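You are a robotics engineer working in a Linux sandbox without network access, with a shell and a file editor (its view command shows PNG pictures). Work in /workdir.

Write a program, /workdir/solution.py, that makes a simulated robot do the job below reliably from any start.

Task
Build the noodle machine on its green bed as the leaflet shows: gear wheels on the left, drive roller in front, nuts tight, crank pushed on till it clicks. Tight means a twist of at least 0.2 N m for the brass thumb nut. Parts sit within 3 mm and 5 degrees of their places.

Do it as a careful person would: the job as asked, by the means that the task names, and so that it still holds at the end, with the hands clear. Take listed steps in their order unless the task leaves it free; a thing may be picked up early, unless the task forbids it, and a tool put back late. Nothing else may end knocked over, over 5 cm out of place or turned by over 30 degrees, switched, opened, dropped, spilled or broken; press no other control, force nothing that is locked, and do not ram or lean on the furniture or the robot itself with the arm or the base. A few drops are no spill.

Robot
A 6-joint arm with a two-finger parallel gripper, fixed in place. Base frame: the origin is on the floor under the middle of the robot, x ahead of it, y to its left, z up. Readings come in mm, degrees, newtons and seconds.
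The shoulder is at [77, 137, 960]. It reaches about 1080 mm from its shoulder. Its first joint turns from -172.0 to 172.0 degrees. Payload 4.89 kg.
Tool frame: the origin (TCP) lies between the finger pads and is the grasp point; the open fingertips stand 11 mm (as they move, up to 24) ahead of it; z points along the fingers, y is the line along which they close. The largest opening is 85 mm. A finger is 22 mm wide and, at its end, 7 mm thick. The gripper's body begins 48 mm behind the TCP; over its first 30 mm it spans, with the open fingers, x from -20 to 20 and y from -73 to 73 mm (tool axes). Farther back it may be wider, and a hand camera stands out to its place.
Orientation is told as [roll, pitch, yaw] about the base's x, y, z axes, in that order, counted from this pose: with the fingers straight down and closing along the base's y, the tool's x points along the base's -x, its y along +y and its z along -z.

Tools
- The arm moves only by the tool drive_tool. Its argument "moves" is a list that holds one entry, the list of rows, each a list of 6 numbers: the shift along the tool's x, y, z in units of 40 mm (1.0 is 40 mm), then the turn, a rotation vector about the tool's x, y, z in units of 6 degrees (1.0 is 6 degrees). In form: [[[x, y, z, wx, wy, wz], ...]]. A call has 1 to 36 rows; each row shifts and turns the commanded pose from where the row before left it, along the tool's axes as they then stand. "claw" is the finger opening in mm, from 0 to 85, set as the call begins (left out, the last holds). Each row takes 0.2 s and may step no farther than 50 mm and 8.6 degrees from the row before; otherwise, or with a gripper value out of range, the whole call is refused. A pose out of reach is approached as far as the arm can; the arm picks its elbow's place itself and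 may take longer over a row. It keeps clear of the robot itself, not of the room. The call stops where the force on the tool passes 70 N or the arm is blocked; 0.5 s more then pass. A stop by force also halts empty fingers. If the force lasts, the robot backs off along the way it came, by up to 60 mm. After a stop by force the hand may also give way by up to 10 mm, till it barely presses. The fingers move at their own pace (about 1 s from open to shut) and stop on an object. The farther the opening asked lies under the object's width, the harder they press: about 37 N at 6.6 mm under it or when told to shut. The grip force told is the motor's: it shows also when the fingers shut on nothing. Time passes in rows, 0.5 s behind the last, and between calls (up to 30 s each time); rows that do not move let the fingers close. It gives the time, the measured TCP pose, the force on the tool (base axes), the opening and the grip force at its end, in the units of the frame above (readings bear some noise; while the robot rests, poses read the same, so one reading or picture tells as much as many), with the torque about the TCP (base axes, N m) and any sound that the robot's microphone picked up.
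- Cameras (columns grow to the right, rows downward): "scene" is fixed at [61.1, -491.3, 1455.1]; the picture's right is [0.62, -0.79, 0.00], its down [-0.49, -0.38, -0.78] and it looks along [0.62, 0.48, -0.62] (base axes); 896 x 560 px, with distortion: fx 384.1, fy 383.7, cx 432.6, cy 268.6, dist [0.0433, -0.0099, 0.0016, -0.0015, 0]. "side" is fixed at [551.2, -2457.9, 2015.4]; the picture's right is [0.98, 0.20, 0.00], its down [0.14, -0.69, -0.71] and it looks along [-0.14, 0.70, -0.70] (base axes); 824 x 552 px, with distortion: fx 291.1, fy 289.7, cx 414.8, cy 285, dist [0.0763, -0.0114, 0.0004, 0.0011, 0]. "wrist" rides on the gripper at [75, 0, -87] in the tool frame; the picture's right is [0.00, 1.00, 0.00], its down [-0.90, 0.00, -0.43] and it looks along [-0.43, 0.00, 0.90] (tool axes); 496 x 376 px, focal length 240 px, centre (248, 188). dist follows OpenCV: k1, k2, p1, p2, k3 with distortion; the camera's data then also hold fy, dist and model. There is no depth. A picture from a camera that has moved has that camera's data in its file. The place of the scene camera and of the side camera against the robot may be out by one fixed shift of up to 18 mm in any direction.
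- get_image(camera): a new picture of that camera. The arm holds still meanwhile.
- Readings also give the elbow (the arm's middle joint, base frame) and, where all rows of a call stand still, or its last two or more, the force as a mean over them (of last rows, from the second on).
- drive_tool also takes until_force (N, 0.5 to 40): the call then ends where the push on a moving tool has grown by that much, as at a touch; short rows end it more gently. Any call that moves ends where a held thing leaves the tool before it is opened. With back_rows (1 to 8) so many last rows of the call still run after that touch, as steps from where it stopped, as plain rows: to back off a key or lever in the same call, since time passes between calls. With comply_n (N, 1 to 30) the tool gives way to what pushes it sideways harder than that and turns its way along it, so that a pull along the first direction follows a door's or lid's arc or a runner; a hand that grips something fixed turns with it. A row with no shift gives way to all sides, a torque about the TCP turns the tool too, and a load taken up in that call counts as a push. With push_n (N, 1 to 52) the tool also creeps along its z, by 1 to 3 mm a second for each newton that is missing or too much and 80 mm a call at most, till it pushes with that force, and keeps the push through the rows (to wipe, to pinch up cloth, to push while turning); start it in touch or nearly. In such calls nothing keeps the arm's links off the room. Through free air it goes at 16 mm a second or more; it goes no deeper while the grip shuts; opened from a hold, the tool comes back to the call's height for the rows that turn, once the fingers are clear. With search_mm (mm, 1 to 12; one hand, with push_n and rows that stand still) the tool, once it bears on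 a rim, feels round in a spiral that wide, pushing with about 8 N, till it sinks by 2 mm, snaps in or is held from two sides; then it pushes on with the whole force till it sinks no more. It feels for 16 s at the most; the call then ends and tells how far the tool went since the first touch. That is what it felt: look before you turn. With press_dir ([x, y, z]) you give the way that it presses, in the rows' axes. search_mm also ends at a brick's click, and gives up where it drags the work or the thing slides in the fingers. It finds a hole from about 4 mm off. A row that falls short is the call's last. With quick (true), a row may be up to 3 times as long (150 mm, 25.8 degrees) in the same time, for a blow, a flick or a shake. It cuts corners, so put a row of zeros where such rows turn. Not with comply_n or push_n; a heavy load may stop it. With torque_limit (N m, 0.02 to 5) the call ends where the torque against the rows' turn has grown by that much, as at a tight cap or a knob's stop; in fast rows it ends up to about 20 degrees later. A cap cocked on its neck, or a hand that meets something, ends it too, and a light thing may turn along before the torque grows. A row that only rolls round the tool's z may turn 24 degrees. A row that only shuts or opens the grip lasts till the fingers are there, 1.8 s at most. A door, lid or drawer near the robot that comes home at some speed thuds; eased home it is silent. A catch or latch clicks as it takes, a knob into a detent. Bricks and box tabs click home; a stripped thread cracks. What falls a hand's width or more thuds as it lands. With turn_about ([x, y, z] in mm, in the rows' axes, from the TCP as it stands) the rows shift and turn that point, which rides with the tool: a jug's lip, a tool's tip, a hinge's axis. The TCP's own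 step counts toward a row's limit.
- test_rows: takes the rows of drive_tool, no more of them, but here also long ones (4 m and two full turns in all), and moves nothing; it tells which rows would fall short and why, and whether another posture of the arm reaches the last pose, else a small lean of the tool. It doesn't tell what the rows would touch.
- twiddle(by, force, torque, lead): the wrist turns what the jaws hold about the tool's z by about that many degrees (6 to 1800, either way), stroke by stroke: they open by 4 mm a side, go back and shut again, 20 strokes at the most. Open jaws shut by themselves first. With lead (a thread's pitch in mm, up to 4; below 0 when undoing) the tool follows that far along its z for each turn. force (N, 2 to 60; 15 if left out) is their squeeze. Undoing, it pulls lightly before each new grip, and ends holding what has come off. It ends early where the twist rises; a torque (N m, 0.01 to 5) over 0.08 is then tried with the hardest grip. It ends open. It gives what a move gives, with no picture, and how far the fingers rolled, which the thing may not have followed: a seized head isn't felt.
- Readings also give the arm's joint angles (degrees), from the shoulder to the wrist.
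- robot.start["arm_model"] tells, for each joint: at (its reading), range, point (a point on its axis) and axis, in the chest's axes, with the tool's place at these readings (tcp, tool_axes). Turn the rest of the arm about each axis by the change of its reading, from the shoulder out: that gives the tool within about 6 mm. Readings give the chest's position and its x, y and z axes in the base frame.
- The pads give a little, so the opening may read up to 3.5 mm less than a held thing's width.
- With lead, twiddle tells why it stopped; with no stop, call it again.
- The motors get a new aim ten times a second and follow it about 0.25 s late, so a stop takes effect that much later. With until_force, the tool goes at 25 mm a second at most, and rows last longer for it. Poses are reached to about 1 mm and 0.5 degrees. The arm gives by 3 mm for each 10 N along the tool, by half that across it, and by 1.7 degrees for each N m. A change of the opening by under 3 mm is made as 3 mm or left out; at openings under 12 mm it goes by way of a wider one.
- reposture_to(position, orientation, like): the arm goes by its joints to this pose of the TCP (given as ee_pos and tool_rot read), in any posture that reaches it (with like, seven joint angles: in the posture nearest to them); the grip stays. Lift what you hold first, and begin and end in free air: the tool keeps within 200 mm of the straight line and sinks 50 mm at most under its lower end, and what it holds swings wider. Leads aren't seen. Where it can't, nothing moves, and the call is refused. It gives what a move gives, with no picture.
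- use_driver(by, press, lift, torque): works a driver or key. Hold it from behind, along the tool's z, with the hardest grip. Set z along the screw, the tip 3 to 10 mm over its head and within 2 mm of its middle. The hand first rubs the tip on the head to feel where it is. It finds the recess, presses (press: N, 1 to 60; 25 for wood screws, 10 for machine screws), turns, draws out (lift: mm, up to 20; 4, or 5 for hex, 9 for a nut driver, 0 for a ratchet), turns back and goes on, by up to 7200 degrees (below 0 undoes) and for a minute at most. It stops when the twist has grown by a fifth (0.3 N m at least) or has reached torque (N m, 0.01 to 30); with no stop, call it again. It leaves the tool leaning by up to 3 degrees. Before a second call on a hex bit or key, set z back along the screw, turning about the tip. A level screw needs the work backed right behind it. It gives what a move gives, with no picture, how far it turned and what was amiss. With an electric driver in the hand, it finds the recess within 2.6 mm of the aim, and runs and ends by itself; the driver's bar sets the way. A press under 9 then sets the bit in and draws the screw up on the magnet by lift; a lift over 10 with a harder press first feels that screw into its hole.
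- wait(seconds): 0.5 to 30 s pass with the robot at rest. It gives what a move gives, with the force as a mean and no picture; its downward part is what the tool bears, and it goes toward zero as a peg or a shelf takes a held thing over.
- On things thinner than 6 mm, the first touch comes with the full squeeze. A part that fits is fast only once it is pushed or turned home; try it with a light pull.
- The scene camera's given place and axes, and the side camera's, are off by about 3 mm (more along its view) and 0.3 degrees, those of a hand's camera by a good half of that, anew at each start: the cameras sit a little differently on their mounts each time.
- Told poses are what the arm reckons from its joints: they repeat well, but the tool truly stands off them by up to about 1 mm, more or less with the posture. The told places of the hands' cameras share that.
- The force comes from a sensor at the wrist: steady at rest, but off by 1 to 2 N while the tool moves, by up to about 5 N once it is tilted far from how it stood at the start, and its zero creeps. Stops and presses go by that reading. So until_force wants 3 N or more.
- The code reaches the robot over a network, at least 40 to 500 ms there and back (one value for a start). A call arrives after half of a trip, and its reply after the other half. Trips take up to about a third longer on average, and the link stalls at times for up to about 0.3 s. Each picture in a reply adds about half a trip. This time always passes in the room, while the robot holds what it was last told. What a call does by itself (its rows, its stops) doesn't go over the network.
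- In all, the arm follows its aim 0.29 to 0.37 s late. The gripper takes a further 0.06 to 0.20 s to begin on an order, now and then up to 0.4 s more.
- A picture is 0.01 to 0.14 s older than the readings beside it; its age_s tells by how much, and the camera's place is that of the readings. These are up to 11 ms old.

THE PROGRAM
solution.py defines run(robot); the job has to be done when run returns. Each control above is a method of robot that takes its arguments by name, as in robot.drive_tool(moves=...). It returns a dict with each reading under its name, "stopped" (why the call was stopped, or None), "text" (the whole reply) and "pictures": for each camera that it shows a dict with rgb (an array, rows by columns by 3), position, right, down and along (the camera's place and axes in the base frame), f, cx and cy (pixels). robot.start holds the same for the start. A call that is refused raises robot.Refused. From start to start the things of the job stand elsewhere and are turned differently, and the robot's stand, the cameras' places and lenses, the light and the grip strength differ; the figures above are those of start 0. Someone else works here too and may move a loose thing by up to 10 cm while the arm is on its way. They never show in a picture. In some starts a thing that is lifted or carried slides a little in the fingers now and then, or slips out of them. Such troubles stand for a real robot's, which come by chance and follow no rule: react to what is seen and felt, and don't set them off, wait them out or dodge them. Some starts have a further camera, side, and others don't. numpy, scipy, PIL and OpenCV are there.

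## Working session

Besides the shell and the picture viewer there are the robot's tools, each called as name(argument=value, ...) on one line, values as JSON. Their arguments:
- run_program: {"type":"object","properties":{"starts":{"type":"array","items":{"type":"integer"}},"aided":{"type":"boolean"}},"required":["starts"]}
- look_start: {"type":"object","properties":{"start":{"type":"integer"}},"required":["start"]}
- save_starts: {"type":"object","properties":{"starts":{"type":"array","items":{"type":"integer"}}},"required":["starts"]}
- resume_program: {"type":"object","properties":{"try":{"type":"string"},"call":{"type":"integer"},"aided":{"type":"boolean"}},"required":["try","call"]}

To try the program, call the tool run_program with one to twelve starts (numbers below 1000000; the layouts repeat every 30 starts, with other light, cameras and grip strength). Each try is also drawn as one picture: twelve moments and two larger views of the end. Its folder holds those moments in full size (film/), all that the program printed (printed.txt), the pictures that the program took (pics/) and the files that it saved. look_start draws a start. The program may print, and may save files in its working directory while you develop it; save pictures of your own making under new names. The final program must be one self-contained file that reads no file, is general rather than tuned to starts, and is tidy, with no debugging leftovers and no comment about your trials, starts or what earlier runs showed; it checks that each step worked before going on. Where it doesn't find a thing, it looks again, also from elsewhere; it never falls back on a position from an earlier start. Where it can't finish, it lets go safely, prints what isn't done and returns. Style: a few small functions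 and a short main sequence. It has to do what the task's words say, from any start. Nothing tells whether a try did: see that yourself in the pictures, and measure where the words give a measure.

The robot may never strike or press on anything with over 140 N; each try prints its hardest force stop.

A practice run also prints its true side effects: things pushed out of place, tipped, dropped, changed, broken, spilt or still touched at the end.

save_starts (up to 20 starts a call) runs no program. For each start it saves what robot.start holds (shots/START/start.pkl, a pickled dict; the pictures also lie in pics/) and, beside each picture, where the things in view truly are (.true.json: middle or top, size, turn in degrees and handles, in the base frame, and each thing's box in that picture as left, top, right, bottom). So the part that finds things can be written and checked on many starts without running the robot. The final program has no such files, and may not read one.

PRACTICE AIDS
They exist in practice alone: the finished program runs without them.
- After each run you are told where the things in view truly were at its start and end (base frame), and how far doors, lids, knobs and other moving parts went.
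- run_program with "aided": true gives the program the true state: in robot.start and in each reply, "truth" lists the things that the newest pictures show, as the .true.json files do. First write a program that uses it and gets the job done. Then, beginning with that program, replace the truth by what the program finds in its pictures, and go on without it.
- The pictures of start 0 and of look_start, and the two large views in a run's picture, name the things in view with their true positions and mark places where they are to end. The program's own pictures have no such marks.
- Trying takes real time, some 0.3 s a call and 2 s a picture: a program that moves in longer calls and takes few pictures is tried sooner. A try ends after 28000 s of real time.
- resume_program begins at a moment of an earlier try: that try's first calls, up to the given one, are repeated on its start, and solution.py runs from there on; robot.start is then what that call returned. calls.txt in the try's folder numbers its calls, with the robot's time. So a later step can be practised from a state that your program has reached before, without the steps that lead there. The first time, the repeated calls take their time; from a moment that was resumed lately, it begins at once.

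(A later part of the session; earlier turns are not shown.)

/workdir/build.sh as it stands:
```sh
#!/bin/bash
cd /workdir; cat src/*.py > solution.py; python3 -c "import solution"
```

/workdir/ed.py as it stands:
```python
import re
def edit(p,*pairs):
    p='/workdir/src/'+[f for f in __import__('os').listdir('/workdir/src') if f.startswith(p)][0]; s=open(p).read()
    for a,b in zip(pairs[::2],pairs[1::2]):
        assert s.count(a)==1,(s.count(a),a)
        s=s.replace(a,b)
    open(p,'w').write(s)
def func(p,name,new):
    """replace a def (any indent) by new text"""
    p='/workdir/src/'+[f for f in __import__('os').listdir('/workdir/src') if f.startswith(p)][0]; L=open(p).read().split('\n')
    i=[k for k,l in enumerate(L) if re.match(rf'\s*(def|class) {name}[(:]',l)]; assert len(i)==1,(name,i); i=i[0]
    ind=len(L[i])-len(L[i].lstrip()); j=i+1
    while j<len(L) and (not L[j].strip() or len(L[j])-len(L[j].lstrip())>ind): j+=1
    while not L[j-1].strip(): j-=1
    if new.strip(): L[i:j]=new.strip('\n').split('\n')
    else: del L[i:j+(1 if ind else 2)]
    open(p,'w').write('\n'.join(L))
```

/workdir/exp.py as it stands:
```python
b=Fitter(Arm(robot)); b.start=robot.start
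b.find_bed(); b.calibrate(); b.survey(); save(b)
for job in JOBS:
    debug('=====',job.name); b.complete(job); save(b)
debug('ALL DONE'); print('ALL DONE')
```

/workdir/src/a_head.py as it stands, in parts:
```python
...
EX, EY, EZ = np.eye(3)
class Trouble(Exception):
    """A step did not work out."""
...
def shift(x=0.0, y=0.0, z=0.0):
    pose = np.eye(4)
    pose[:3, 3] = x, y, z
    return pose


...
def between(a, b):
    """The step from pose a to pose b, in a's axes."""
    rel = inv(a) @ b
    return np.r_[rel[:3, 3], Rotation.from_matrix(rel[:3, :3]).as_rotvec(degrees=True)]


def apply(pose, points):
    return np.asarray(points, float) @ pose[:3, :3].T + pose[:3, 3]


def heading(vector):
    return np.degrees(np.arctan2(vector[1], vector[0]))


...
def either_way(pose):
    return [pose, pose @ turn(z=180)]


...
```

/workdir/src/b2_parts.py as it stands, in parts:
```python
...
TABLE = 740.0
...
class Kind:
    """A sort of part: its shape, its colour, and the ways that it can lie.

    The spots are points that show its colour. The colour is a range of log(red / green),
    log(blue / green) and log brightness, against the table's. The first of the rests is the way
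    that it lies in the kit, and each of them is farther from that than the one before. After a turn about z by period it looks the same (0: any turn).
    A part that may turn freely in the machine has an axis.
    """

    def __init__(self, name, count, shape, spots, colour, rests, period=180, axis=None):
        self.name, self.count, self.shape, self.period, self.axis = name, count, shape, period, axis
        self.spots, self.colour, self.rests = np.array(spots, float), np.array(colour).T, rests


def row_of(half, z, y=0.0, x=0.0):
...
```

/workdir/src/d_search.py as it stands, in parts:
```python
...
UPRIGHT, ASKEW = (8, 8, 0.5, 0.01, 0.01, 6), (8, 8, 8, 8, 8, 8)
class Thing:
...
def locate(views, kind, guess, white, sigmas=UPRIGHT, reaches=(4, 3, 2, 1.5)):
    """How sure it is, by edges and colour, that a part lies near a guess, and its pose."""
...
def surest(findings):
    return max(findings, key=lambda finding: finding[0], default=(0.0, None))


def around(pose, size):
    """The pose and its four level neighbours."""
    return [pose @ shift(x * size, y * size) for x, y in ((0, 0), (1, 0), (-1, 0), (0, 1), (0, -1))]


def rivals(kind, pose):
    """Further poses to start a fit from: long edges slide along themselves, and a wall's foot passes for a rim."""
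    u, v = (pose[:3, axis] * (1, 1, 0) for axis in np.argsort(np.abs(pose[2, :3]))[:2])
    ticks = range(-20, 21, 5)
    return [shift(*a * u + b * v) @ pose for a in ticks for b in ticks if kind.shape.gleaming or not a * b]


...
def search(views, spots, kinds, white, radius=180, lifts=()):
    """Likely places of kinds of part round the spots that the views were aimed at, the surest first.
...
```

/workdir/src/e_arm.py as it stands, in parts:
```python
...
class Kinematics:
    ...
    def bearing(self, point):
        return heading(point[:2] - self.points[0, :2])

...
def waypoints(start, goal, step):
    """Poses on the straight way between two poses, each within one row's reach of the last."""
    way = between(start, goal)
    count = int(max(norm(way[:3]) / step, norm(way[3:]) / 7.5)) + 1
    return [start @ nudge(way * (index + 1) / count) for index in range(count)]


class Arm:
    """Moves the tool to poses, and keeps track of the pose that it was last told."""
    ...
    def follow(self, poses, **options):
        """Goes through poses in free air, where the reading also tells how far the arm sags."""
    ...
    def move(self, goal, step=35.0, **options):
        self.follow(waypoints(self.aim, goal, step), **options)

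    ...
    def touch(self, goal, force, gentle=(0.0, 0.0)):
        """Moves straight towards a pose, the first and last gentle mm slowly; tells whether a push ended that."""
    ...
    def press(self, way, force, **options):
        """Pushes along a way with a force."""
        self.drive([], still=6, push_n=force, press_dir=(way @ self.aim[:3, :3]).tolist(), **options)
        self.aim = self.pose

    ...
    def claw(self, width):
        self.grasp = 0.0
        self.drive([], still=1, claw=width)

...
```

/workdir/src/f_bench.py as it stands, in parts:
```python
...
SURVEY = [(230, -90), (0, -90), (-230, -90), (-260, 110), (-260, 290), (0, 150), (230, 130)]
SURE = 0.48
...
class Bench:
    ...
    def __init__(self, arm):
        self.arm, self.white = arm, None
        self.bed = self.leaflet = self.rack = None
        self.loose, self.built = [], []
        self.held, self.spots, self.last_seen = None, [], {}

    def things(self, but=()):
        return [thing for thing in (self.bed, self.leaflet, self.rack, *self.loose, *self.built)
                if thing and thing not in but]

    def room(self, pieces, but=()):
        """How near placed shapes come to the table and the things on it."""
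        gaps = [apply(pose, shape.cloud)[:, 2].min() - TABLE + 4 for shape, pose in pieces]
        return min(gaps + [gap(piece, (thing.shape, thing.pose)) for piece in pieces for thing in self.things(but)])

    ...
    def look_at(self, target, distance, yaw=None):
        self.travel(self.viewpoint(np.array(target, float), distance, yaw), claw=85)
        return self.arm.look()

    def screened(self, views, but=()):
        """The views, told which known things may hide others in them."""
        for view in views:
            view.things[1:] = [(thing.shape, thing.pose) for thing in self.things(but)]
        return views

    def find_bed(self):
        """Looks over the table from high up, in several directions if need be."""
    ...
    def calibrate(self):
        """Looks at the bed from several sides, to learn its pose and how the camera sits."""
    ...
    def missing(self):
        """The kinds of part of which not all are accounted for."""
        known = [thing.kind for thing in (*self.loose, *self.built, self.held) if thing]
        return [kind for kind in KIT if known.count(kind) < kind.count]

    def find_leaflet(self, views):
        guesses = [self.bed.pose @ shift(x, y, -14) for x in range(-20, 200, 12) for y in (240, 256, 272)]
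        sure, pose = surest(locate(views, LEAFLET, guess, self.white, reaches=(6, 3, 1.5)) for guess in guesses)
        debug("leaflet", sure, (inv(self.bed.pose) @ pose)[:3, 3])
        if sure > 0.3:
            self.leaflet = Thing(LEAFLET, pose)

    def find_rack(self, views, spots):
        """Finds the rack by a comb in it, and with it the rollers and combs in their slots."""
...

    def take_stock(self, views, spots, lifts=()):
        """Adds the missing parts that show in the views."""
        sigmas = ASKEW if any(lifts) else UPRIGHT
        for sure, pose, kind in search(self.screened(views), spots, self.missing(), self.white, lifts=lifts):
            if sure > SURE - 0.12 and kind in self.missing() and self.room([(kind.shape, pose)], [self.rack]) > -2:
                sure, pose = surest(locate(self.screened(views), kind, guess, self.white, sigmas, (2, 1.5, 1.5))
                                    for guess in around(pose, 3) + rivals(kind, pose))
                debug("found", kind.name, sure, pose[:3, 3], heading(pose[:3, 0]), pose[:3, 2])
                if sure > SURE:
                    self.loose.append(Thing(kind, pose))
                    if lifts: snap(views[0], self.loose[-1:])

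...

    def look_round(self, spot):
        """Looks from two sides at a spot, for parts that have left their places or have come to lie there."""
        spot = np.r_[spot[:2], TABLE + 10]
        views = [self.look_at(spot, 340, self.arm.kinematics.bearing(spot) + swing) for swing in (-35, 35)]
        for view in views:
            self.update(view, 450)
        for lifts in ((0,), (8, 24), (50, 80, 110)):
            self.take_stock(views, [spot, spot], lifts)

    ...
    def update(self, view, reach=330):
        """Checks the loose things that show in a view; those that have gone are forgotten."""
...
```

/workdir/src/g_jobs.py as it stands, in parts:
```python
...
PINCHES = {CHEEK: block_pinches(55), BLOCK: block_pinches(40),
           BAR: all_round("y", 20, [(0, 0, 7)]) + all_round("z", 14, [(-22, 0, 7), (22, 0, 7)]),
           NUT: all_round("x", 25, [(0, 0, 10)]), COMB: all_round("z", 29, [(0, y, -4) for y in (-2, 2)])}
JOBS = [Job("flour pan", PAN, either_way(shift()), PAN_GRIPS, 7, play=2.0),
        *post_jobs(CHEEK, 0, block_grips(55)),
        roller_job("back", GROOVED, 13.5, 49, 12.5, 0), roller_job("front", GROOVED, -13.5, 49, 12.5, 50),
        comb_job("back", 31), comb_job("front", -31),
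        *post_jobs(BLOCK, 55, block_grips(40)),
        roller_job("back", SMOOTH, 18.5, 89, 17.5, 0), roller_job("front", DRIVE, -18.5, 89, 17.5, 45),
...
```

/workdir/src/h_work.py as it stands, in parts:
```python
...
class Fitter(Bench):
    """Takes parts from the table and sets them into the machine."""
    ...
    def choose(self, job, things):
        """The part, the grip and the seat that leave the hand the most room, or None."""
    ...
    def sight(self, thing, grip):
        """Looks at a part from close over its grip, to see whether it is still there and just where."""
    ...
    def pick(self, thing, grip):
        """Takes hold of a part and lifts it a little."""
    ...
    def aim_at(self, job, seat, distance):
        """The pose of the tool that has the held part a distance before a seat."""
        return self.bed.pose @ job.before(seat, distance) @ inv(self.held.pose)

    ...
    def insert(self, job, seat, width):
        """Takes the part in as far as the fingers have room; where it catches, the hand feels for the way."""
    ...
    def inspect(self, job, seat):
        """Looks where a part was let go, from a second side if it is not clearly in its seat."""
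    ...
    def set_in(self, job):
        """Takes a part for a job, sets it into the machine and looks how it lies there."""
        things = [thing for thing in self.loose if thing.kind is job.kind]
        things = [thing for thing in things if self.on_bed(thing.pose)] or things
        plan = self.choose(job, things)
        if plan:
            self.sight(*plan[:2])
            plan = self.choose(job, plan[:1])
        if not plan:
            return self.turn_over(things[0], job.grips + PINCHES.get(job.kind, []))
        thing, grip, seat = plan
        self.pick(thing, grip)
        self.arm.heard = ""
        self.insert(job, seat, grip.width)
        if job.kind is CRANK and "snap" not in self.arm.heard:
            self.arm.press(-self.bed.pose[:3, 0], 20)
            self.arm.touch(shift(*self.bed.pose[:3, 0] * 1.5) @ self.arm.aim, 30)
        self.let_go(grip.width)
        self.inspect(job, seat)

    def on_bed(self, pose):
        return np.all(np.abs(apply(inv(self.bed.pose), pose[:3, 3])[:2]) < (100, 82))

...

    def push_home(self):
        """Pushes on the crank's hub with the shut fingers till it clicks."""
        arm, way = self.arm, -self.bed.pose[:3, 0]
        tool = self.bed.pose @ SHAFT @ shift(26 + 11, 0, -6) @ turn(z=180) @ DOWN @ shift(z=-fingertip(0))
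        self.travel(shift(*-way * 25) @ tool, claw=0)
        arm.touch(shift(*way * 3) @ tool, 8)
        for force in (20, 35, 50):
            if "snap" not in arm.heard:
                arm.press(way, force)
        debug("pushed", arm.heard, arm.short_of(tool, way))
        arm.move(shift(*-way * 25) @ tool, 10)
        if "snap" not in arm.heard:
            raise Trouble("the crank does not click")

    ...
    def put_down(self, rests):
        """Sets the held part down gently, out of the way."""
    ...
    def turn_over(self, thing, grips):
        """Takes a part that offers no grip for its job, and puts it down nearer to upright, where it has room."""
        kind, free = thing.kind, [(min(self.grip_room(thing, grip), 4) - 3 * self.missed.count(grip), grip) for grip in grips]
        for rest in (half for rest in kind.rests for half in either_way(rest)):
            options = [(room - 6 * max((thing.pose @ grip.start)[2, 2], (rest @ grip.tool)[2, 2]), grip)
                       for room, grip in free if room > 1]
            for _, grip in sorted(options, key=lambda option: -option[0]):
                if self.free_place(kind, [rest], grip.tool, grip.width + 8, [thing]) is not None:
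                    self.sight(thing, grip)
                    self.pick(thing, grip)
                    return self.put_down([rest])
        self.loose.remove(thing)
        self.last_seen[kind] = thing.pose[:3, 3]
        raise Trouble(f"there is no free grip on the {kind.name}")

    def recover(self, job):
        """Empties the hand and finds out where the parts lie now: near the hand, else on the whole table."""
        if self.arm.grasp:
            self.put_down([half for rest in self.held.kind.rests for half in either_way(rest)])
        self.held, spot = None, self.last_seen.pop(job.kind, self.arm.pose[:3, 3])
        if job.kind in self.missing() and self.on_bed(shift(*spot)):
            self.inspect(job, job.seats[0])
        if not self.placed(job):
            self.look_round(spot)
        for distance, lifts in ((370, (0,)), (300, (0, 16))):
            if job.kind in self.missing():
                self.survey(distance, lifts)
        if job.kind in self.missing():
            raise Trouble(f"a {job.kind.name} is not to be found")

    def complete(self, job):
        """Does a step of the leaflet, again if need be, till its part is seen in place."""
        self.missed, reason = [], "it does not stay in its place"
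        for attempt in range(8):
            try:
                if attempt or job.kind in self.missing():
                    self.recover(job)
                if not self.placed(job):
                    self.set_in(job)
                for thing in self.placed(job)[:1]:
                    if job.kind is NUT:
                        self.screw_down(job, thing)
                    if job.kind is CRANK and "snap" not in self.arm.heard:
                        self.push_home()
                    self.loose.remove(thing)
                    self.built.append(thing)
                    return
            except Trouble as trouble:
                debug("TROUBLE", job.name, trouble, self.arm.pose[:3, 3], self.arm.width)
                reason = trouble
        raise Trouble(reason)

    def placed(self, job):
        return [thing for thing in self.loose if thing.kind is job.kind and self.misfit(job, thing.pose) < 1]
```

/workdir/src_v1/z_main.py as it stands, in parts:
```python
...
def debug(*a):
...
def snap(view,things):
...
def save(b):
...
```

```bash
cd /workdir && cat > /tmp/e5.py <<'EOF'
import sys; sys.path.insert(0,'/workdir')
from ed import *
func('f_','take_stock','''
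    def take_stock(self, views, spots, kinds, lifts=()):
        """Adds the missing parts of some kinds that show in the views; tells whether there were any."""
        sigmas, least, before = *((ASKEW, SURE + 0.06) if any(lifts) else (UPRIGHT, SURE)), len(self.loose)
        for sure, pose, kind in search(self.screened(views), spots, kinds, self.white, lifts=lifts):
            if sure > least - 0.14 and kind in self.missing() and self.room([(kind.shape, pose)], [self.rack]) > -2:
                sure, pose = surest(locate(self.screened(views), kind, guess, self.white, sigmas, (2, 1.5, 1.5))
                                    for guess in around(pose, 3) + rivals(kind, pose))
                debug("found", kind.name, sure, pose[:3, 3], heading(pose[:3, 0]), pose[:3, 2], lifts)
                if sure > least:
                    self.loose.append(Thing(kind, pose))
                    if lifts: snap(views[0], self.loose[-1:])
        return len(self.loose) > before

    def hunt(self, views, spots, kind):
        """Looks in the views for missing parts that stand upright, and for one that may lie any way at any height."""
        count = len(self.at_hand(kind))
        self.take_stock(views, spots, self.missing())
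        for lifts in ((0,), (8, 24), (50, 80, 110)):
            if kind in self.missing() and len(self.at_hand(kind)) == count:
                self.take_stock(views, spots, [kind], lifts)
''')
edit('f_','''sigmas, least, before = *((ASKEW, SURE + 0.06) if any(lifts) else (UPRIGHT, SURE)), len(self.loose)''',
'''sigmas, least = (ASKEW, SURE + 0.06) if any(lifts) else (UPRIGHT, SURE)''',
'''        return len(self.loose) > before
''','',
'; tells whether there were any."""','."""',
'''    def find_leaflet(''','''    def at_hand(self, kind):
        return [thing for thing in self.loose if thing.kind is kind]

    def find_leaflet(''')
func('f_','survey','''
    def survey(self, kind=None):
        """Looks over the whole table for all that is not accounted for, each time from other sides."""
        distance, swing = next(self.stances)
        spots = [apply(self.bed.pose, (x, y, 0)) for x, y in SURVEY]
        views = self.screened([self.look_at(spot, distance, self.arm.kinematics.bearing(spot) + swing)
                               for spot in spots])
        if not self.leaflet:
            self.find_leaflet(views)
        if not self.rack:
            self.find_rack(views, spots)
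        self.hunt(views, spots, kind)
        self.spots = self.spots or [(a.pose[:2, 3] + b.pose[:2, 3]) / 2
                                    for a, b in itertools.combinations_with_replacement(self.loose, 2)]
''')
func('f_','look_round','''
    def look_round(self, spot, kind):
        """Looks from two sides at a spot, for parts that have left their places or have come to lie there."""
        spot = np.r_[spot[:2], TABLE + 10]
        views = [self.look_at(spot, 340, self.arm.kinematics.bearing(spot) + swing) for swing in (-35, 35)]
        for view in views:
            self.update(view, 450)
        self.hunt(views, [spot, spot], kind)
''')
edit('f_','''        self.held, self.spots, self.last_seen = None, [], {}
''','''        self.held, self.spots, self.last_seen = None, [], {}
        self.stances = itertools.cycle([(370, 0), (330, 40), (330, -40), (290, 0)])
''')
func('h_','recover','''
    def recover(self, job):
        """Empties the hand and finds out where the parts lie now: near the hand, else on the whole table."""
        if self.arm.grasp:
            self.put_down(self.held.kind.ways)
        self.held, spot = None, self.last_seen.pop(job.kind, self.arm.pose[:3, 3])
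        if job.kind in self.missing() and self.on_bed(shift(*spot)):
            self.inspect(job, job.seats[0])
        if not self.placed(job):
            self.look_round(spot, job.kind)
        if job.kind in self.missing() and not self.placed(job):
            self.survey(job.kind)
        if not self.at_hand(job.kind):
            raise Trouble(f"a {job.kind.name} is not to be found")
''')
edit('h_','if attempt or job.kind in self.missing():','if attempt or not self.at_hand(job.kind):',
'''        things = [thing for thing in self.loose if thing.kind is job.kind]
''','''        things = self.at_hand(job.kind)
''','for rest in (half for rest in kind.rests for half in either_way(rest)):','for rest in kind.ways:',
'[thing for thing in self.loose if thing.kind is job.kind and self.misfit','[thing for thing in self.at_hand(job.kind) if self.misfit',
'''            self.arm.press(-self.bed.pose[:3, 0], 20)
            self.arm.touch(shift(*self.bed.pose[:3, 0] * 1.5) @ self.arm.aim, 30)
''','''            self.push_on()
''','''    def push_home(self):''','''    def push_on(self):
        """Pushes the held crank on; where it does not click, a light lift tells whether it is on the shaft at all."""
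        arm, out = self.arm, self.bed.pose[:3, 0]
        arm.press(-out, 20)
        arm.touch(shift(*out * 1.5) @ arm.aim, 30)
        rest = arm.aim
        if "snap" not in arm.heard:
            on_shaft = arm.touch(shift(*out + 4 * EZ) @ rest, 5, (5, 0))
            arm.move(rest if on_shaft else shift(*out * 25) @ rest, 10)
            if not on_shaft:
                raise Trouble("the crank has missed its shaft")

    def push_home(self):''')
edit('b2','''np.array(colour).T, rests
''','''np.array(colour).T, rests
        self.ways = [way for rest in rests for way in either_way(rest)]
''','''The first of the rests is the way
    that it lies in the kit, and each of them is farther from that than the one before. After a turn about z by period it looks the same (0: any turn).
    A part that may turn freely in the machine has an axis.''','''The first of the rests is the way
    that it lies in the kit, and each of them is farther from that than the one before. After a
    turn about z by period it looks the same (0: any turn). A part that may turn freely in the
    machine has an axis.''')
EOF
python3 /tmp/e5.py
cat > exp_drop.py <<'EOF'
b=Fitter(Arm(robot)); b.start=robot.start
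b.find_bed(); b.calibrate(); b.survey(); save(b)
rng=np.random.default_rng(int(abs(b.arm.correction[0,3])*1e6))
def mid_drop(job,seat):
    goal=b.aim_at(job,seat,job.entry+13); arm=b.arm
    route=b.route(goal,0,arm.width)[1]; corners=[arm.aim,*route]
    way=[p for a,c in zip(corners,corners[1:]) if norm(between(a,c))>0.05 for p in waypoints(a,c,38)]
    way=[p for p in way if not b.on_bed(p@b.held.pose)] or way[:1]
    k=rng.integers(1,len(way)+1); arm.follow(way[:k]); w=arm.width
    arm.claw(min(85,w+14)); arm.claw(0); arm.grasp=0.0
    debug('DROPPED',job.name,(arm.pose@b.held.pose)[:3,3],arm.width)
order=[1,7,11,13,17,18,3,5,10,0]; rng.shuffle(order)
for i in order:
    job=JOBS[i]; debug('=====',job.name); b.missed=[]
    try:
        plan=b.choose(job,b.at_hand(job.kind)); b.sight(*plan[:2]); plan=b.choose(job,plan[:1]); b.pick(*plan[:2]); old=b.at_hand(job.kind); mid_drop(job,plan[2])
    except (Trouble,TypeError) as e:
        debug('TROUBLE setup',e)
        if b.arm.grasp: b.put_down(job.kind.ways)
        continue
    ok=False
    for attempt in range(5):
        try:
            b.recover(job); things=[t for t in b.at_hand(job.kind) if t not in old]
            if not things: raise Trouble('not found')
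            plan=b.choose(job,things)
            if plan: b.sight(*plan[:2]); plan=b.choose(job,plan[:1])
            if not plan: debug('turn over'); b.turn_over(things[0],job.grips+PINCHES.get(job.kind,[])); continue
            b.pick(*plan[:2]); ok=True; b.put_down(job.kind.ways); b.recover(job); break
        except Trouble as e:
            debug('TROUBLE',job.name,e,b.arm.pose[:3,3],b.arm.width)
            if ok: break
    debug('NOTE',job.name,'OK' if ok else 'FAILED',attempt); save(b)
    if b.arm.grasp: b.arm.claw(85); b.held=None
debug('ALL DONE')
EOF
cp exp_drop.py exp.py; ./build.sh
```

```text
(no output)
```

run_program(starts=[1,2,3,5])

```text
start 1: the program ran to its end; ended at 1440 s after 530 calls; force stops 0; side effects: nm nut0 on the floor; picture: runs/026_start1/film.png
truly, at the start (base frame, mm): flour pan middle [634.0, 356.0, 751.0], turned 11.0 degrees; side cheek middle [299.0, 366.0, 768.0], turned -85.0 degrees; bearing block middle [318.0, 86.0, 760.0], turned 78.0 degrees; top bar middle [359.0, 337.0, 752.0], turned 97.0 degrees; side cheek middle [639.0, 222.0, 768.0], turned -4.0 degrees; bearing block middle [616.0, 110.0, 760.0], turned -38.0 degrees; top bar middle [449.0, 133.0, 752.0], turned -110.0 degrees; noodle comb middle [352.0, 548.0, 773.0], turned -91.0 degrees; noodle comb middle [384.0, 547.0, 773.0], turned -91.0 degrees; grooved roller middle [424.0, 551.0, 780.0], turned -1.0 degrees; grooved roller middle [469.0, 549.0, 780.0], turned -1.0 degrees; long drive roller middle [518.0, 540.0, 780.0], turned -1.0 degrees; short smooth roller middle [572.0, 547.0, 780.0], turned -1.0 degrees; dough hopper middle [792.0, 581.0, 760.0], turned 56.0 degrees; brass thumb nut middle [370.0, -14.0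, 748.0], turned -104.0 degrees; brass thumb nut middle [508.0, 47.0, 748.0], turned -95.0 degrees
truly, at the end (base frame, mm): flour pan middle [635.0, 29.0, 768.0], turned -7.0 degrees; side cheek middle [134.0, 163.0, 56.0], turned 100.0 degrees; bearing block middle [320.0, 83.0, 760.0], turned 76.0 degrees; top bar middle [366.0, 339.0, 752.0], turned 94.0 degrees; side cheek middle [640.0, 220.0, 768.0], turned -3.0 degrees; bearing block middle [626.0, 159.0, 778.0], turned -93.0 degrees; top bar middle [411.0, -4.0, 752.0], turned -180.0 degrees; noodle comb middle [327.0, 530.0, 767.0], turned 146.0 degrees; noodle comb middle [384.0, 547.0, 773.0], turned -91.0 degrees; grooved roller middle [423.0, 552.0, 780.0], turned -2.0 degrees; grooved roller middle [468.0, 549.0, 780.0], turned -1.0 degrees; long drive roller middle [516.0, 510.0, 793.0], turned -143.0 degrees; short smooth roller middle [571.0, 547.0, 780.0], turned -1.0 degrees; dough hopper middle [683.0, 562.0, 760.0], turned 0.0 degrees; brass thumb nut middle [508.0, 47.0, 748.0], turned -95.0 degrees; brass thumb nut middle [634.0, 356.0, 748.0], turned -52.0 degrees
real 1920

start 2: the program ran to its end; ended at 1433 s after 554 calls; force stops 0; side effects: none; picture: runs/026_start2/film.png
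truly, at the start (base frame, mm): flour pan middle [838.0, -115.0, 751.0], turned 48.0 degrees; side cheek middle [413.0, -89.0, 768.0], turned 34.0 degrees; bearing block middle [501.0, -146.0, 760.0], turned -77.0 degrees; top bar middle [477.0, -227.0, 752.0], turned -44.0 degrees; side cheek middle [564.0, 5.0, 768.0], turned 21.0 degrees; bearing block middle [714.0, -249.0, 760.0], turned 173.0 degrees; top bar middle [616.0, -294.0, 752.0], turned 139.0 degrees; noodle comb middle [784.0, 198.0, 773.0], turned -137.0 degrees; noodle comb middle [805.0, 174.0, 773.0], turned -137.0 degrees; grooved roller middle [835.0, 149.0, 780.0], turned -47.0 degrees; grooved roller middle [866.0, 116.0, 780.0], turned -47.0 degrees; long drive roller middle [894.0, 74.0, 780.0], turned -47.0 degrees; short smooth roller middle [937.0, 41.0, 780.0], turned -47.0 degrees; dough hopper middle [1060.0, -105.0, 760.0], turned 63.0 degrees; brass thumb nut middle [356.0, -192.0, 748.0], turned -136.0 degrees; brass thumb nut middle [391.0, -234.0, 748.0], turned -104.0 degrees
truly, at the end (base frame, mm): flour pan middle [840.0, -113.0, 751.0], turned 45.0 degrees; side cheek middle [445.0, -93.0, 783.0], turned 3.0 degrees; bearing block middle [488.0, -75.0, 750.0], turned -96.0 degrees; top bar middle [477.0, -227.0, 752.0], turned -44.0 degrees; side cheek middle [563.0, 8.0, 768.0], turned 13.0 degrees; bearing block middle [714.0, -250.0, 760.0], turned 174.0 degrees; top bar middle [597.0, -240.0, 752.0], turned -137.0 degrees; noodle comb middle [786.0, 200.0, 773.0], turned 43.0 degrees; noodle comb middle [805.0, 175.0, 773.0], turned -137.0 degrees; grooved roller middle [767.0, 58.0, 785.0], turned 12.0 degrees; grooved roller middle [866.0, 117.0, 780.0], turned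 -47.0 degrees; long drive roller middle [895.0, 75.0, 780.0], turned -47.0 degrees; short smooth roller middle [937.0, 41.0, 780.0], turned -47.0 degrees; dough hopper middle [998.0, -34.0, 760.0], turned 0.0 degrees; brass thumb nut middle [388.0, -134.0, 748.0], turned 99.0 degrees; brass thumb nut middle [391.0, -234.0, 748.0], turned -104.0 degrees
real 1813

start 3: the program ran to its end; ended at 1282 s after 497 calls; force stops 0; side effects: nm block1 was dropped, not set down; nm drive was dropped, not set down; nm hopper was dropped, not set down; nm strap0 was dropped, not set down; picture: runs/026_start3/film.png
truly, at the start (base frame, mm): flour pan middle [729.0, -310.0, 751.0], turned -41.0 degrees; side cheek middle [581.0, -262.0, 768.0], turned 108.0 degrees; bearing block middle [636.0, -10.0, 760.0], turned 55.0 degrees; top bar middle [446.0, -250.0, 752.0], turned -37.0 degrees; side cheek middle [472.0, -138.0, 768.0], turned -130.0 degrees; bearing block middle [808.0, -219.0, 760.0], turned 126.0 degrees; top bar middle [541.0, -364.0, 752.0], turned -18.0 degrees; noodle comb middle [793.0, 62.0, 773.0], turned -131.0 degrees; noodle comb middle [818.0, 42.0, 773.0], turned -131.0 degrees; grooved roller middle [850.0, 19.0, 780.0], turned -41.0 degrees; grooved roller middle [884.0, -10.0, 780.0], turned -41.0 degrees; long drive roller middle [917.0, -49.0, 780.0], turned -41.0 degrees; short smooth roller middle [962.0, -77.0, 780.0], turned -41.0 degrees; dough hopper middle [1101.0, -219.0, 760.0], turned 65.0 degrees; brass thumb nut middle [411.0, -289.0, 748.0], turned -125.0 degrees; brass thumb nut middle [346.0, -232.0, 748.0], turned -98.0 degrees
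truly, at the end (base frame, mm): flour pan middle [688.0, -344.0, 751.0], turned -44.0 degrees; side cheek middle [582.0, -264.0, 768.0], turned 110.0 degrees; bearing block middle [636.0, -10.0, 760.0], turned 55.0 degrees; top bar middle [854.0, -296.0, 766.0], turned -155.0 degrees; side cheek middle [794.0, -270.0, 769.0], turned 172.0 degrees; bearing block middle [860.0, -229.0, 750.0], turned -45.0 degrees; top bar middle [541.0, -364.0, 752.0], turned -18.0 degrees; noodle comb middle [804.0, 53.0, 780.0], turned -132.0 degrees; noodle comb middle [816.0, 44.0, 773.0], turned -132.0 degrees; grooved roller middle [797.0, -93.0, 783.0], turned -61.0 degrees; grooved roller middle [882.0, -8.0, 780.0], turned -41.0 degrees; long drive roller middle [914.0, -47.0, 780.0], turned -41.0 degrees; short smooth roller middle [959.0, -76.0, 780.0], turned -41.0 degrees; dough hopper middle [1032.0, -151.0, 760.0], turned 180.0 degrees; brass thumb nut middle [411.0, -289.0, 748.0], turned -125.0 degrees; brass thumb nut middle [404.0, -216.0, 748.0], turned -101.0 degrees
real 1606

start 5: the program ran to its end; ended at 1681 s after 554 calls; force stops 0; side effects: none; picture: runs/026_start5/film.png
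truly, at the start (base frame, mm): flour pan middle [778.0, -321.0, 751.0], turned -37.0 degrees; side cheek middle [576.0, -158.0, 768.0], turned -134.0 degrees; bearing block middle [398.0, -367.0, 760.0], turned 155.0 degrees; top bar middle [702.0, -405.0, 752.0], turned -46.0 degrees; side cheek middle [514.0, -357.0, 768.0], turned -49.0 degrees; bearing block middle [474.0, -171.0, 760.0], turned 72.0 degrees; top bar middle [634.0, -472.0, 752.0], turned -47.0 degrees; noodle comb middle [695.0, 6.0, 773.0], turned -134.0 degrees; noodle comb middle [718.0, -16.0, 773.0], turned -134.0 degrees; grooved roller middle [750.0, -40.0, 780.0], turned -44.0 degrees; grooved roller middle [782.0, -71.0, 780.0], turned -44.0 degrees; long drive roller middle [813.0, -111.0, 780.0], turned -44.0 degrees; short smooth roller middle [857.0, -142.0, 780.0], turned -44.0 degrees; dough hopper middle [1027.0, -287.0, 760.0], turned -85.0 degrees; brass thumb nut middle [303.0, -397.0, 748.0], turned -136.0 degrees; brass thumb nut middle [382.0, -453.0, 748.0], turned -113.0 degrees
truly, at the end (base frame, mm): flour pan middle [777.0, -324.0, 751.0], turned 45.0 degrees; side cheek middle [552.0, -148.0, 762.0], turned -104.0 degrees; bearing block middle [389.0, -285.0, 760.0], turned 0.0 degrees; top bar middle [700.0, -407.0, 752.0], turned -46.0 degrees; side cheek middle [513.0, -357.0, 768.0], turned -49.0 degrees; bearing block middle [474.0, -171.0, 760.0], turned 72.0 degrees; top bar middle [383.0, -453.0, 800.0], turned -180.0 degrees; noodle comb middle [705.0, -28.0, 782.0], turned -133.0 degrees; noodle comb middle [712.0, -11.0, 773.0], turned -133.0 degrees; grooved roller middle [738.0, -71.0, 786.0], turned -162.0 degrees; grooved roller middle [777.0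, -66.0, 780.0], turned -43.0 degrees; long drive roller middle [737.0, -182.0, 788.0], turned 113.0 degrees; short smooth roller middle [853.0, -136.0, 780.0], turned -43.0 degrees; dough hopper middle [397.0, -367.0, 760.0], turned -180.0 degrees; brass thumb nut middle [303.0, -397.0, 748.0], turned -136.0 degrees; brass thumb nut middle [529.0, -337.0, 748.0], turned -9.0 degrees
real 2176
```

```bash
cd /workdir; for d in runs/026_*; do echo "## $d"; grep -a 'NOTE\|DROPPED\|TROUBLE\|turn over\|Error' $d/log.txt | sed 's/TROUBLE [a-z ]* \(the\|a\|not\|there\)/T \1/' | cut -c1-110; done
```

```text
## runs/026_start1
[34] DROPPED back noodle comb [376.58 509.51 849.39] 0.0
[46] T the fingers [360.83 550.37 865.89] 0.0
[46] NOTE back noodle comb OK 0
[56] DROPPED dough hopper [654.24 469.72 806.88] 0.0
[77] NOTE dough hopper OK 0
[87] DROPPED front long drive roller [504.93 501.25 896.29] 0.0
[105] T not to be found [574.38  65.61 982.03] 85.1
[123] T not to be found [567.64 105.15 981.98] 85.1
[141] T not to be found [576.18  86.94 944.43] 85.1
[159] T not to be found [ 552.65   81.28 1020.57] 85.1
[177] T not to be found [574.42  66.01 981.14] 85.1
[177] NOTE front long drive roller FAILED 4
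[187] DROPPED left bearing block [556.48 220.54 891.38] 0.0
[193] T not where it was [ 688.51  218.33 1000.9 ] 85.1
[197] turn over
[199] T not where it was [493.44 114.02 851.71] 85.1
[203] turn over
[220] turn over
[237] turn over
[251] NOTE left bearing block FAILED 4
[261] DROPPED back grooved roller [422.84 544.78 819.54] 0.0
[282] NOTE back grooved roller OK 0
[292] DROPPED crank [579.28  64.75 817.73] 0.0
[315] NOTE crank OK 0
[325] DROPPED flour pan [617.75 346.4  862.34] 0.0
[348] NOTE flour pan OK 0
[358] DROPPED back left thumb nut [386.84  30.31 805.66] 0.0
[376] turn over
[378] T not where it was [282.17  74.18 987.46] 85.1
[400] NOTE back left thumb nut OK 1
[410] DROPPED left side cheek [338.35 370.35 806.03] 0.0
[414] turn over
[432] turn over
[451] turn over
[468] turn over
[486] turn over
[499] NOTE left side cheek FAILED 4
[509] DROPPED left top bar [430.16 130.73 805.8 ] 0.0
[530] NOTE left top bar OK 0
## runs/026_start2
[34] DROPPED dough hopper [942.48 -93.79 879.32] 0.0
[45] T the dough hopper [965.16 -99.66 842.55] 68.8
[56] T the dough hopper [ 968.93 -101.77  842.71] 69.2
[76] T not where it was [483.17 143.13 878.23] 85.2
[112] NOTE dough hopper OK 3
[122] DROPPED back grooved roller [767.22  56.67 819.08] 0.0
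[140] T not found [ 574.28 -313.04  944.5 ] 84.8
[158] turn over
[158] T the grooved roller [ 553.51 -300.12 1022.1 ] 84.8
[176] T not found [ 559.96 -326.44  982.04] 84.8
[194] T not found [ 580.29 -292.27  981.36] 84.8
[212] T not found [ 575.02 -311.77  943.86] 84.8
[212] NOTE back grooved roller FAILED 4
[222] DROPPED left top bar [ 646.3  -203.09  890.46] 0.0
[245] NOTE left top bar OK 0
[255] DROPPED left bearing block [ 542.12 -120.83  891.51] 0.0
[259] turn over
[279] turn over
[296] turn over
[315] turn over
[332] turn over
[345] NOTE left bearing block FAILED 4
[355] DROPPED back noodle comb [748.89 102.56 897.02] 0.0
[378] NOTE back noodle comb OK 0
[388] DROPPED back left thumb nut [ 356.14 -193.46  805.96] 0.0
[392] turn over
[392] T the brass thumb nut [ 323.57 -194.81  987.56] 85.2
[396] turn over
[396] T the brass thumb nut [ 354.47 -142.13  987.75] 85.2
[400] turn over
[400] T the brass thumb nut [ 354.43 -141.8   988.01] 85.2
[404] turn over
[404] T the brass thumb nut [ 354.54 -141.69  987.21] 85.2
[408] turn over
[408] T the brass thumb nut [ 354.78 -141.71  986.84] 85.2
[408] NOTE back left thumb nut FAILED 4
[418] DROPPED front long drive roller [896.7   76.57 825.92] 0.0
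[439] NOTE front long drive roller OK 0
[449] DROPPED left side cheek [472.25 -76.75 806.65] 0.0
[453] turn over
[455] T not where it was [ 319.89 -103.9   908.59] 85.2
[476] NOTE left side cheek OK 1
[486] DROPPED crank [ 587.19 -347.61  817.25] 0.0
[510] NOTE crank OK 0
[520] DROPPED flour pan [ 813.14 -106.68  890.2 ] 0.0
[532] T the flour pan [ 868.92 -155.92  825.22] 16.0
[554] NOTE flour pan OK 1
## runs/026_start3
[34] DROPPED left bearing block [ 787.64 -192.26  889.87] 0.0
[38] turn over
[57] turn over
[76] turn over
[94] turn over
[111] turn over
[124] NOTE left bearing block FAILED 4
[134] DROPPED front long drive roller [811.58 -77.24 907.85] 0.0
[146] T the long drive roller [ 826.05 -160.94  883.69] 44.9
[168] NOTE front long drive roller OK 1
[178] DROPPED flour pan [ 728.31 -311.2   806.35] 0.0
[200] NOTE flour pan OK 0
[210] DROPPED back noodle comb [752.82 -20.45 824.61] 0.0
[214] turn over
[224] T the noodle comb [785.14  20.96 819.07] 38.9
[228] turn over
[228] T the noodle comb [758.63   0.23 987.3 ] 85.1
[232] turn over
[250] turn over
[250] T the noodle comb [784.24  85.38 986.88] 85.1
[254] turn over
[254] T the noodle comb [779.84  28.9  987.03] 85.1
[254] NOTE back noodle comb FAILED 4
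[264] DROPPED left top bar [ 545.84 -188.58  890.18] 0.0
[268] turn over
[286] turn over
[294] T the top bar down [ 790.5  -222.89  788.9 ] 14.0
[304] turn over
[311] T the top bar down [ 791.72 -230.01  785.61] 14.0
[321] turn over
[339] turn over
[352] NOTE left top bar FAILED 4
[363] DROPPED dough hopper [ 784.65 -156.31  896.91] 0.0
[384] NOTE dough hopper OK 0
[391] T the brass thumb nut
[401] DROPPED crank [ 571.5  -249.4   828.67] 0.0
[405] turn over
[405] T the crank [ 540.14 -286.54  987.31] 85.1
[409] turn over
[409] T the crank [ 525.6  -247.52  987.34] 85.1
[413] turn over
[413] T the crank [ 525.37 -248.    987.74] 85.1
[417] turn over
[417] T the crank [ 525.83 -248.24  987.22] 85.1
[421] turn over
[421] T the crank [ 525.57 -248.45  987.06] 85.1
[421] NOTE crank FAILED 4
[431] DROPPED left side cheek [ 471.55 -137.76  780.96] 0.0
[453] NOTE left side cheek OK 0
[463] DROPPED back grooved roller [788.09 -36.87 875.89] 0.0
[481] turn over
[481] T the grooved roller [ 559.31 -394.2   982.04] 85.1
[485] turn over
[485] T the grooved roller [843.86 -15.82 987.66] 85.1
[489] turn over
[489] T the grooved roller [839.45 -21.64 987.32] 85.1
[493] turn over
[493] T the grooved roller [841.53 -19.58 987.2 ] 85.1
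[497] turn over
[497] T the grooved roller [848.92 -10.87 987.6 ] 85.1
[497] NOTE back grooved roller FAILED 4
## runs/026_start5
[34] DROPPED crank [ 527.61 -471.7   816.58] 0.0
[55] NOTE crank OK 0
[65] DROPPED back left thumb nut [ 563.37 -327.85  891.28] 0.0
[69] turn over
[69] T the brass thumb nut [ 530.16 -329.01  987.86] 85.1
[73] turn over
[73] T the brass thumb nut [ 494.54 -335.43  988.19] 85.1
[77] turn over
[77] T the brass thumb nut [ 494.73 -335.9   988.13] 85.1
[81] turn over
[81] T the brass thumb nut [ 494.81 -335.59  988.19] 85.1
[85] turn over
[85] T the brass thumb nut [ 495.19 -337.01  988.23] 85.1
[85] NOTE back left thumb nut FAILED 4
[95] DROPPED left side cheek [ 578.09 -159.62  838.4 ] 0.0
[107] T the side cheek [ 379.68 -191.91  837.44] 30.0
[113] T not where it was [526.82  -6.16 906.64] 85.1
[119] T not where it was [ 354.75 -169.97  906.17] 85.1
[125] T not where it was [513.87   2.31 906.32] 85.1
[131] T not where it was [ 366.03 -125.08  907.09] 85.1
[131] NOTE left side cheek FAILED 4
[141] DROPPED left top bar [ 642.53 -410.4   902.05] 0.0
[145] turn over
[183] NOTE left top bar OK 1
[193] DROPPED left bearing block [ 419.36 -354.3   818.  ] 0.0
[215] NOTE left bearing block OK 0
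[225] DROPPED back grooved roller [725.09 -83.01 847.89] 0.0
[243] T not found [ 523.95 -494.98  982.92] 84.7
[261] T not found [ 552.24 -467.14  982.58] 84.7
[279] T not found [ 542.37 -484.78  943.82] 84.7
[297] T not found [ 524.73 -467.23 1020.35] 84.7
[315] T not found [ 523.32 -495.28  980.69] 84.7
[315] NOTE back grooved roller FAILED 4
[325] DROPPED back noodle comb [682.73 -64.58 852.22] 0.0
[329] turn over
[336] T the noodle comb [714.17 -15.13 815.7 ] 39.1
[340] turn over
[349] T the noodle comb [704.46 -26.81 814.75] 39.5
[353] turn over
[360] T the noodle comb [720.48   0.73 813.87] 39.1
[364] turn over
[372] T the noodle comb [698.04 -23.33 814.6 ] 39.5
[376] turn over
[384] T the noodle comb [709.81 -12.07 816.04] 39.1
[384] NOTE back noodle comb FAILED 4
[394] DROPPED dough hopper [ 929.04 -274.01  838.28] 0.0
[416] NOTE dough hopper OK 0
[426] DROPPED flour pan [ 723.85 -308.83  901.06] 0.0
[453] NOTE flour pan OK 0
[464] DROPPED front long drive roller [ 741.64 -147.91  825.58] 0.0
[482] T not to be found [ 552.26 -467.16  982.3 ] 85.1
[500] T not to be found [ 542.07 -486.41  943.96] 85.1
[518] T not to be found [ 523.62 -467.63 1021.1 ] 85.1
[536] T not to be found [ 524.56 -495.83  982.95] 85.1
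[554] T not to be found [ 552.16 -467.38  983.34] 85.1
[554] NOTE front long drive roller FAILED 4
```

```bash
cd /workdir && for r in 012_start0 014_start0 023_start4 025_start34; do echo "## $r"; grep -a -B4 'left the tool\|leaves the tool\|left the fingers' runs/$r/replies.txt | sed 's/| tool_rot.*| width/ width/; s/| joint angles.*elbow: [^|]*//' | cut -c1-330; done
```

```text
## 012_start0
[116] drive_tool {'until_force': 6} 9 t: 252.5 | ee_pos: [714.0, 116.8, 807.9]  width: 14.0 | gripper_force: 0.0 | joints allow a turn about the tool's z of: [220.0, -120.0] | chest position: [0.0, -0.0, 960.0] | chest axes: [[1.0, 0.0, 0.0], [0.0, 1.0, 0.0], [0.0, 0.0, 1.0]]
[117] drive_tool {'claw': 0} 1 t: 253.8 | ee_pos: [714.0, 116.8, 807.9]  width: 6.0 | gripper_force: 35.2 | joints allow a turn about the tool's z of: [220.0, -120.0] | chest position: [0.0, -0.0, 960.0] | chest axes: [[1.0, 0.0, 0.0], [0.0, 1.0, 0.0], [0.0, 0.0, 1.0]]
[118] drive_tool {} 6 t: 255.8 | ee_pos: [713.7, 116.7, 832.4]  width: 6.0 | gripper_force: 35.3 | joints allow a turn about the tool's z of: [220.0, -120.0] | chest position: [0.0, -0.0, 960.0] | chest axes: [[1.0, 0.0, 0.0], [0.0, 1.0, 0.0], [0.0, 0.0, 1.0]]
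[119] get_image {'camera': 'wrist'} 0 taken
[120] drive_tool {} 18 t: 259.6 | ee_pos: [686.8, -115.2, 950.1]  width: 0.0 | gripper_force: 27.8 | joints allow a turn about the tool's z of: [240.0, -100.0] | chest position: [0.0, -0.1, 960.0] | chest axes: [[1.0, -0.0001, 0.0], [0.0001, 1.0, 0.0001], [0.0, -0.0001, 1.0]] | stopped in row 12: the held thing left the tool; th
## 014_start0
[242] drive_tool {'until_force': 6} 9 t: 499.5 | ee_pos: [378.8, -300.6, 767.0]  width: 36.4 | gripper_force: 0.1 | joints allow a turn about the tool's z of: [230.0, -110.0] | chest position: [0.0, -0.0, 960.0] | chest axes: [[1.0, 0.0, 0.0], [0.0, 1.0, 0.0], [0.0, 0.0, 1.0]]
[243] drive_tool {'claw': 0} 1 t: 501.1 | ee_pos: [378.8, -300.6, 767.2]  width: 23.9 | gripper_force: 37.0 | joints allow a turn about the tool's z of: [230.0, -110.0] | chest position: [0.0, -0.0, 960.0] | chest axes: [[1.0, 0.0, 0.0], [0.0, 1.0, 0.0], [0.0, 0.0, 1.0]]
[244] drive_tool {} 6 t: 503.0 | ee_pos: [379.0, -300.7, 792.2]  width: 23.9 | gripper_force: 37.3 | joints allow a turn about the tool's z of: [230.0, -110.0] | chest position: [0.0, -0.0, 960.0] | chest axes: [[1.0, 0.0, 0.0], [0.0, 1.0, 0.0], [0.0, 0.0, 1.0]]
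[245] get_image {'camera': 'wrist'} 0 taken
[246] drive_tool {} 25 t: 506.9 | ee_pos: [521.9, -230.4, 930.4]  width: 0.0 | gripper_force: 29.7 | joints allow a turn about the tool's z of: [190.0, -150.0] | chest position: [0.0, -0.0, 960.0] | chest axes: [[1.0, 0.0, 0.0], [0.0, 1.0, 0.0], [0.0, 0.0, 1.0]] | heard: thud | stopped in row 12: the held thing left the tool; th
## 023_start4
[301] get_image {'camera': 'wrist'} 0 taken
[302] drive_tool {'claw': 35} 7 t: 992.1 | ee_pos: [418.6, 153.9, 923.8]  width: 35.2 | gripper_force: 0.0 | joints allow a turn about the tool's z of: [170.0, -170.0] | chest position: [-0.1, -0.2, 960.1] | chest axes: [[1.0, 0.0, 0.0], [0.0, 1.0, 0.0], [0.0, 0.0, 1.0]]
[303] drive_tool {'until_force': 6} 9 t: 994.7 | ee_pos: [418.5, 153.9, 888.9]  width: 35.2 | gripper_force: 0.1 | joints allow a turn about the tool's z of: [170.0, -170.0] | chest position: [-0.1, -0.2, 960.1] | chest axes: [[1.0, 0.0, 0.0], [0.0, 1.0, 0.0], [0.0, 0.0, 1.0]]
[304] drive_tool {'claw': 0} 1 t: 996.3 | ee_pos: [418.5, 153.9, 889.1]  width: 26.0 | gripper_force: 37.0 | joints allow a turn about the tool's z of: [170.0, -170.0] | chest position: [-0.1, -0.2, 960.1] | chest axes: [[1.0, 0.0, 0.0], [0.0, 1.0, 0.0], [0.0, 0.0, 1.0]]
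[305] drive_tool {} 5 t: 998.6 | ee_pos: [418.3, 153.8, 904.4]  width: 0.0 | gripper_force: 28.9 | joints allow a turn about the tool's z of: [170.0, -170.0] | chest position: [-0.2, -0.2, 960.1] | chest axes: [[1.0, 0.0, 0.0001], [0.0, 1.0, 0.0], [-0.0001, 0.0, 1.0]] | stopped in row 5: the held thing left the tool; the command
## 025_start34
[81] drive_tool {'until_force': 6} 9 t: 193.2 | ee_pos: [626.9, 284.3, 775.5]  width: 15.5 | gripper_force: 0.0 | joints allow a turn about the tool's z of: [160.0, -190.0] | chest position: [0.0, -0.1, 960.0] | chest axes: [[1.0, 0.0, 0.0], [0.0, 1.0, 0.0], [0.0, 0.0, 1.0]]
[82] drive_tool {'claw': 0} 1 t: 194.8 | ee_pos: [626.8, 284.3, 775.6]  width: 2.8 | gripper_force: 33.2 | joints allow a turn about the tool's z of: [160.0, -190.0] | chest position: [0.0, -0.1, 960.0] | chest axes: [[1.0, 0.0, 0.0], [0.0, 1.0, 0.0], [0.0, 0.0, 1.0]]
[83] drive_tool {} 5 t: 196.7 | ee_pos: [627.0, 284.2, 790.7]  width: 2.8 | gripper_force: 33.5 | joints allow a turn about the tool's z of: [160.0, -190.0] | chest position: [0.0, -0.1, 960.0] | chest axes: [[1.0, 0.0, 0.0], [0.0, 1.0, 0.0], [0.0, 0.0, 1.0]]
[84] get_image {'camera': 'wrist'} 0 taken
[85] drive_tool {} 24 t: 200.8 | ee_pos: [480.6, 241.9, 927.0]  width: 0.0 | gripper_force: 30.6 | joints allow a turn about the tool's z of: [220.0, -130.0] | chest position: [0.0, -0.1, 960.0] | chest axes: [[1.0, 0.0, 0.0], [0.0, 1.0, 0.0], [0.0, 0.0, 1.0]] | heard: thud | stopped in row 13: the held thing left the tool; the 
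```

```bash
cd /workdir && sed -n '/DROPPED left bearing/,/NOTE left bearing/p' runs/026_start2/log.txt | grep -av ' see \|machine\| rack ' | cut -c1-150 | head -40
```

```text
[255] DROPPED left bearing block [ 542.12 -120.83  891.51] 0.0
[259] found bearing block 0.79 [ 550.46 -191.95  749.9 ] 161.01 [0.33 0.95 0.  ] (0,)
[259] turn over
[265] gripped 40.0 [-0.38  0.89  1.38] [ 0.03 -0.27  0.35  0.02  0.3  -0.22]
[267] hold 0.77 [ 0.57  0.06  0.45  0.08 -0.23  0.09] 40.0 [-0.11  0.37 -1.83]
[270] hold 0.64 [-0.42 -0.19 -0.14 -0.23  0.35  0.09] 40.0 [ 1.83  0.73 -1.02]
[273] put down [ 480.85 -145.92  800.  ] [1. 0. 0.] [ 0.11 -0.83  0.21  0.11 -0.38  0.04]
[279] found bearing block 0.7 [ 482.34 -143.17  800.44] 50.03 [ 1.   -0.06  0.  ] (0,)
[279] turn over
[284] gripped 20.0 [-0.49 -0.21  0.61] [-0.48 -0.15 -0.55  0.1  -0.4  -0.06]
[286] hold 0.92 [ 0.36  0.   -0.38 -0.18 -0.1  -0.03] 20.0 [-0.53  0.07 -2.35]
[288] hold 0.92 [ 0.02  0.03 -0.06 -0.01 -0.04 -0.09] 20.0 [-0.2  -0.51 -2.24]
[290] put down [ 480.85 -145.92  800.  ] [1. 0. 0.] [-1.08 -0.6  -0.81  0.21 -0.14  0.09]
[296] found bearing block 0.77 [ 481.74 -146.47  799.85] 7.92 [ 1. -0.  0.] (0,)
[296] turn over
[301] gripped 20.0 [-0.52 -0.04  0.93] [-0.91 -0.09 -0.36  0.   -0.4   0.27]
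[303] hold 0.92 [ 0.75  0.09 -1.22 -0.04 -0.06  0.12] 20.0 [-0.83 -0.02 -2.03]
[305] hold 0.91 [-0.02  0.01  0.01  0.02  0.01 -0.04] 20.0 [ 0.   -0.4  -2.35]
[309] put down [ 480.85 -145.92  800.  ] [1. 0. 0.] [-0.1   0.04 -0.76 -0.12 -0.25 -0.12]
[315] found bearing block 0.77 [ 481.75 -145.88  799.85] -22.41 [ 1. -0.  0.] (0,)
[315] turn over
[320] gripped 20.0 [-0.48  0.07  0.73] [ 0.03  0.1  -0.51  0.   -0.2   0.02]
[322] hold 0.91 [ 0.8   0.04 -0.9  -0.07 -0.4  -0.06] 20.0 [-0.61  0.03 -1.86]
[324] hold 0.9 [-0.02  0.02  0.01 -0.01 -0.01 -0.06] 20.0 [-0.4  -0.26 -2.06]
[326] put down [ 480.85 -145.92  800.  ] [1. 0. 0.] [ 0.07 -0.04 -0.98  0.21 -0.21  0.18]
[332] found bearing block 0.76 [ 481.23 -145.79  799.88] -69.71 [ 1. -0.  0.] (0,)
[332] turn over
[337] gripped 20.0 [-0.55 -0.36  0.57] [ 0.07  0.16  0.02  0.   -0.2   0.16]
[339] hold 0.91 [ 1.07  0.06 -0.91 -0.03 -0.28  0.08] 20.0 [-0.58  0.04 -2.23]
[341] hold 0.92 [ 0.04 -0.01 -0.06 -0.   -0.02  0.02] 20.0 [-0.5  -0.19 -2.36]
[343] put down [ 480.85 -145.92  800.  ] [1. 0. 0.] [-0.22 -0.04 -1.12  0.26 -0.2   0.09]
[345] NOTE left bearing block FAILED 4
```

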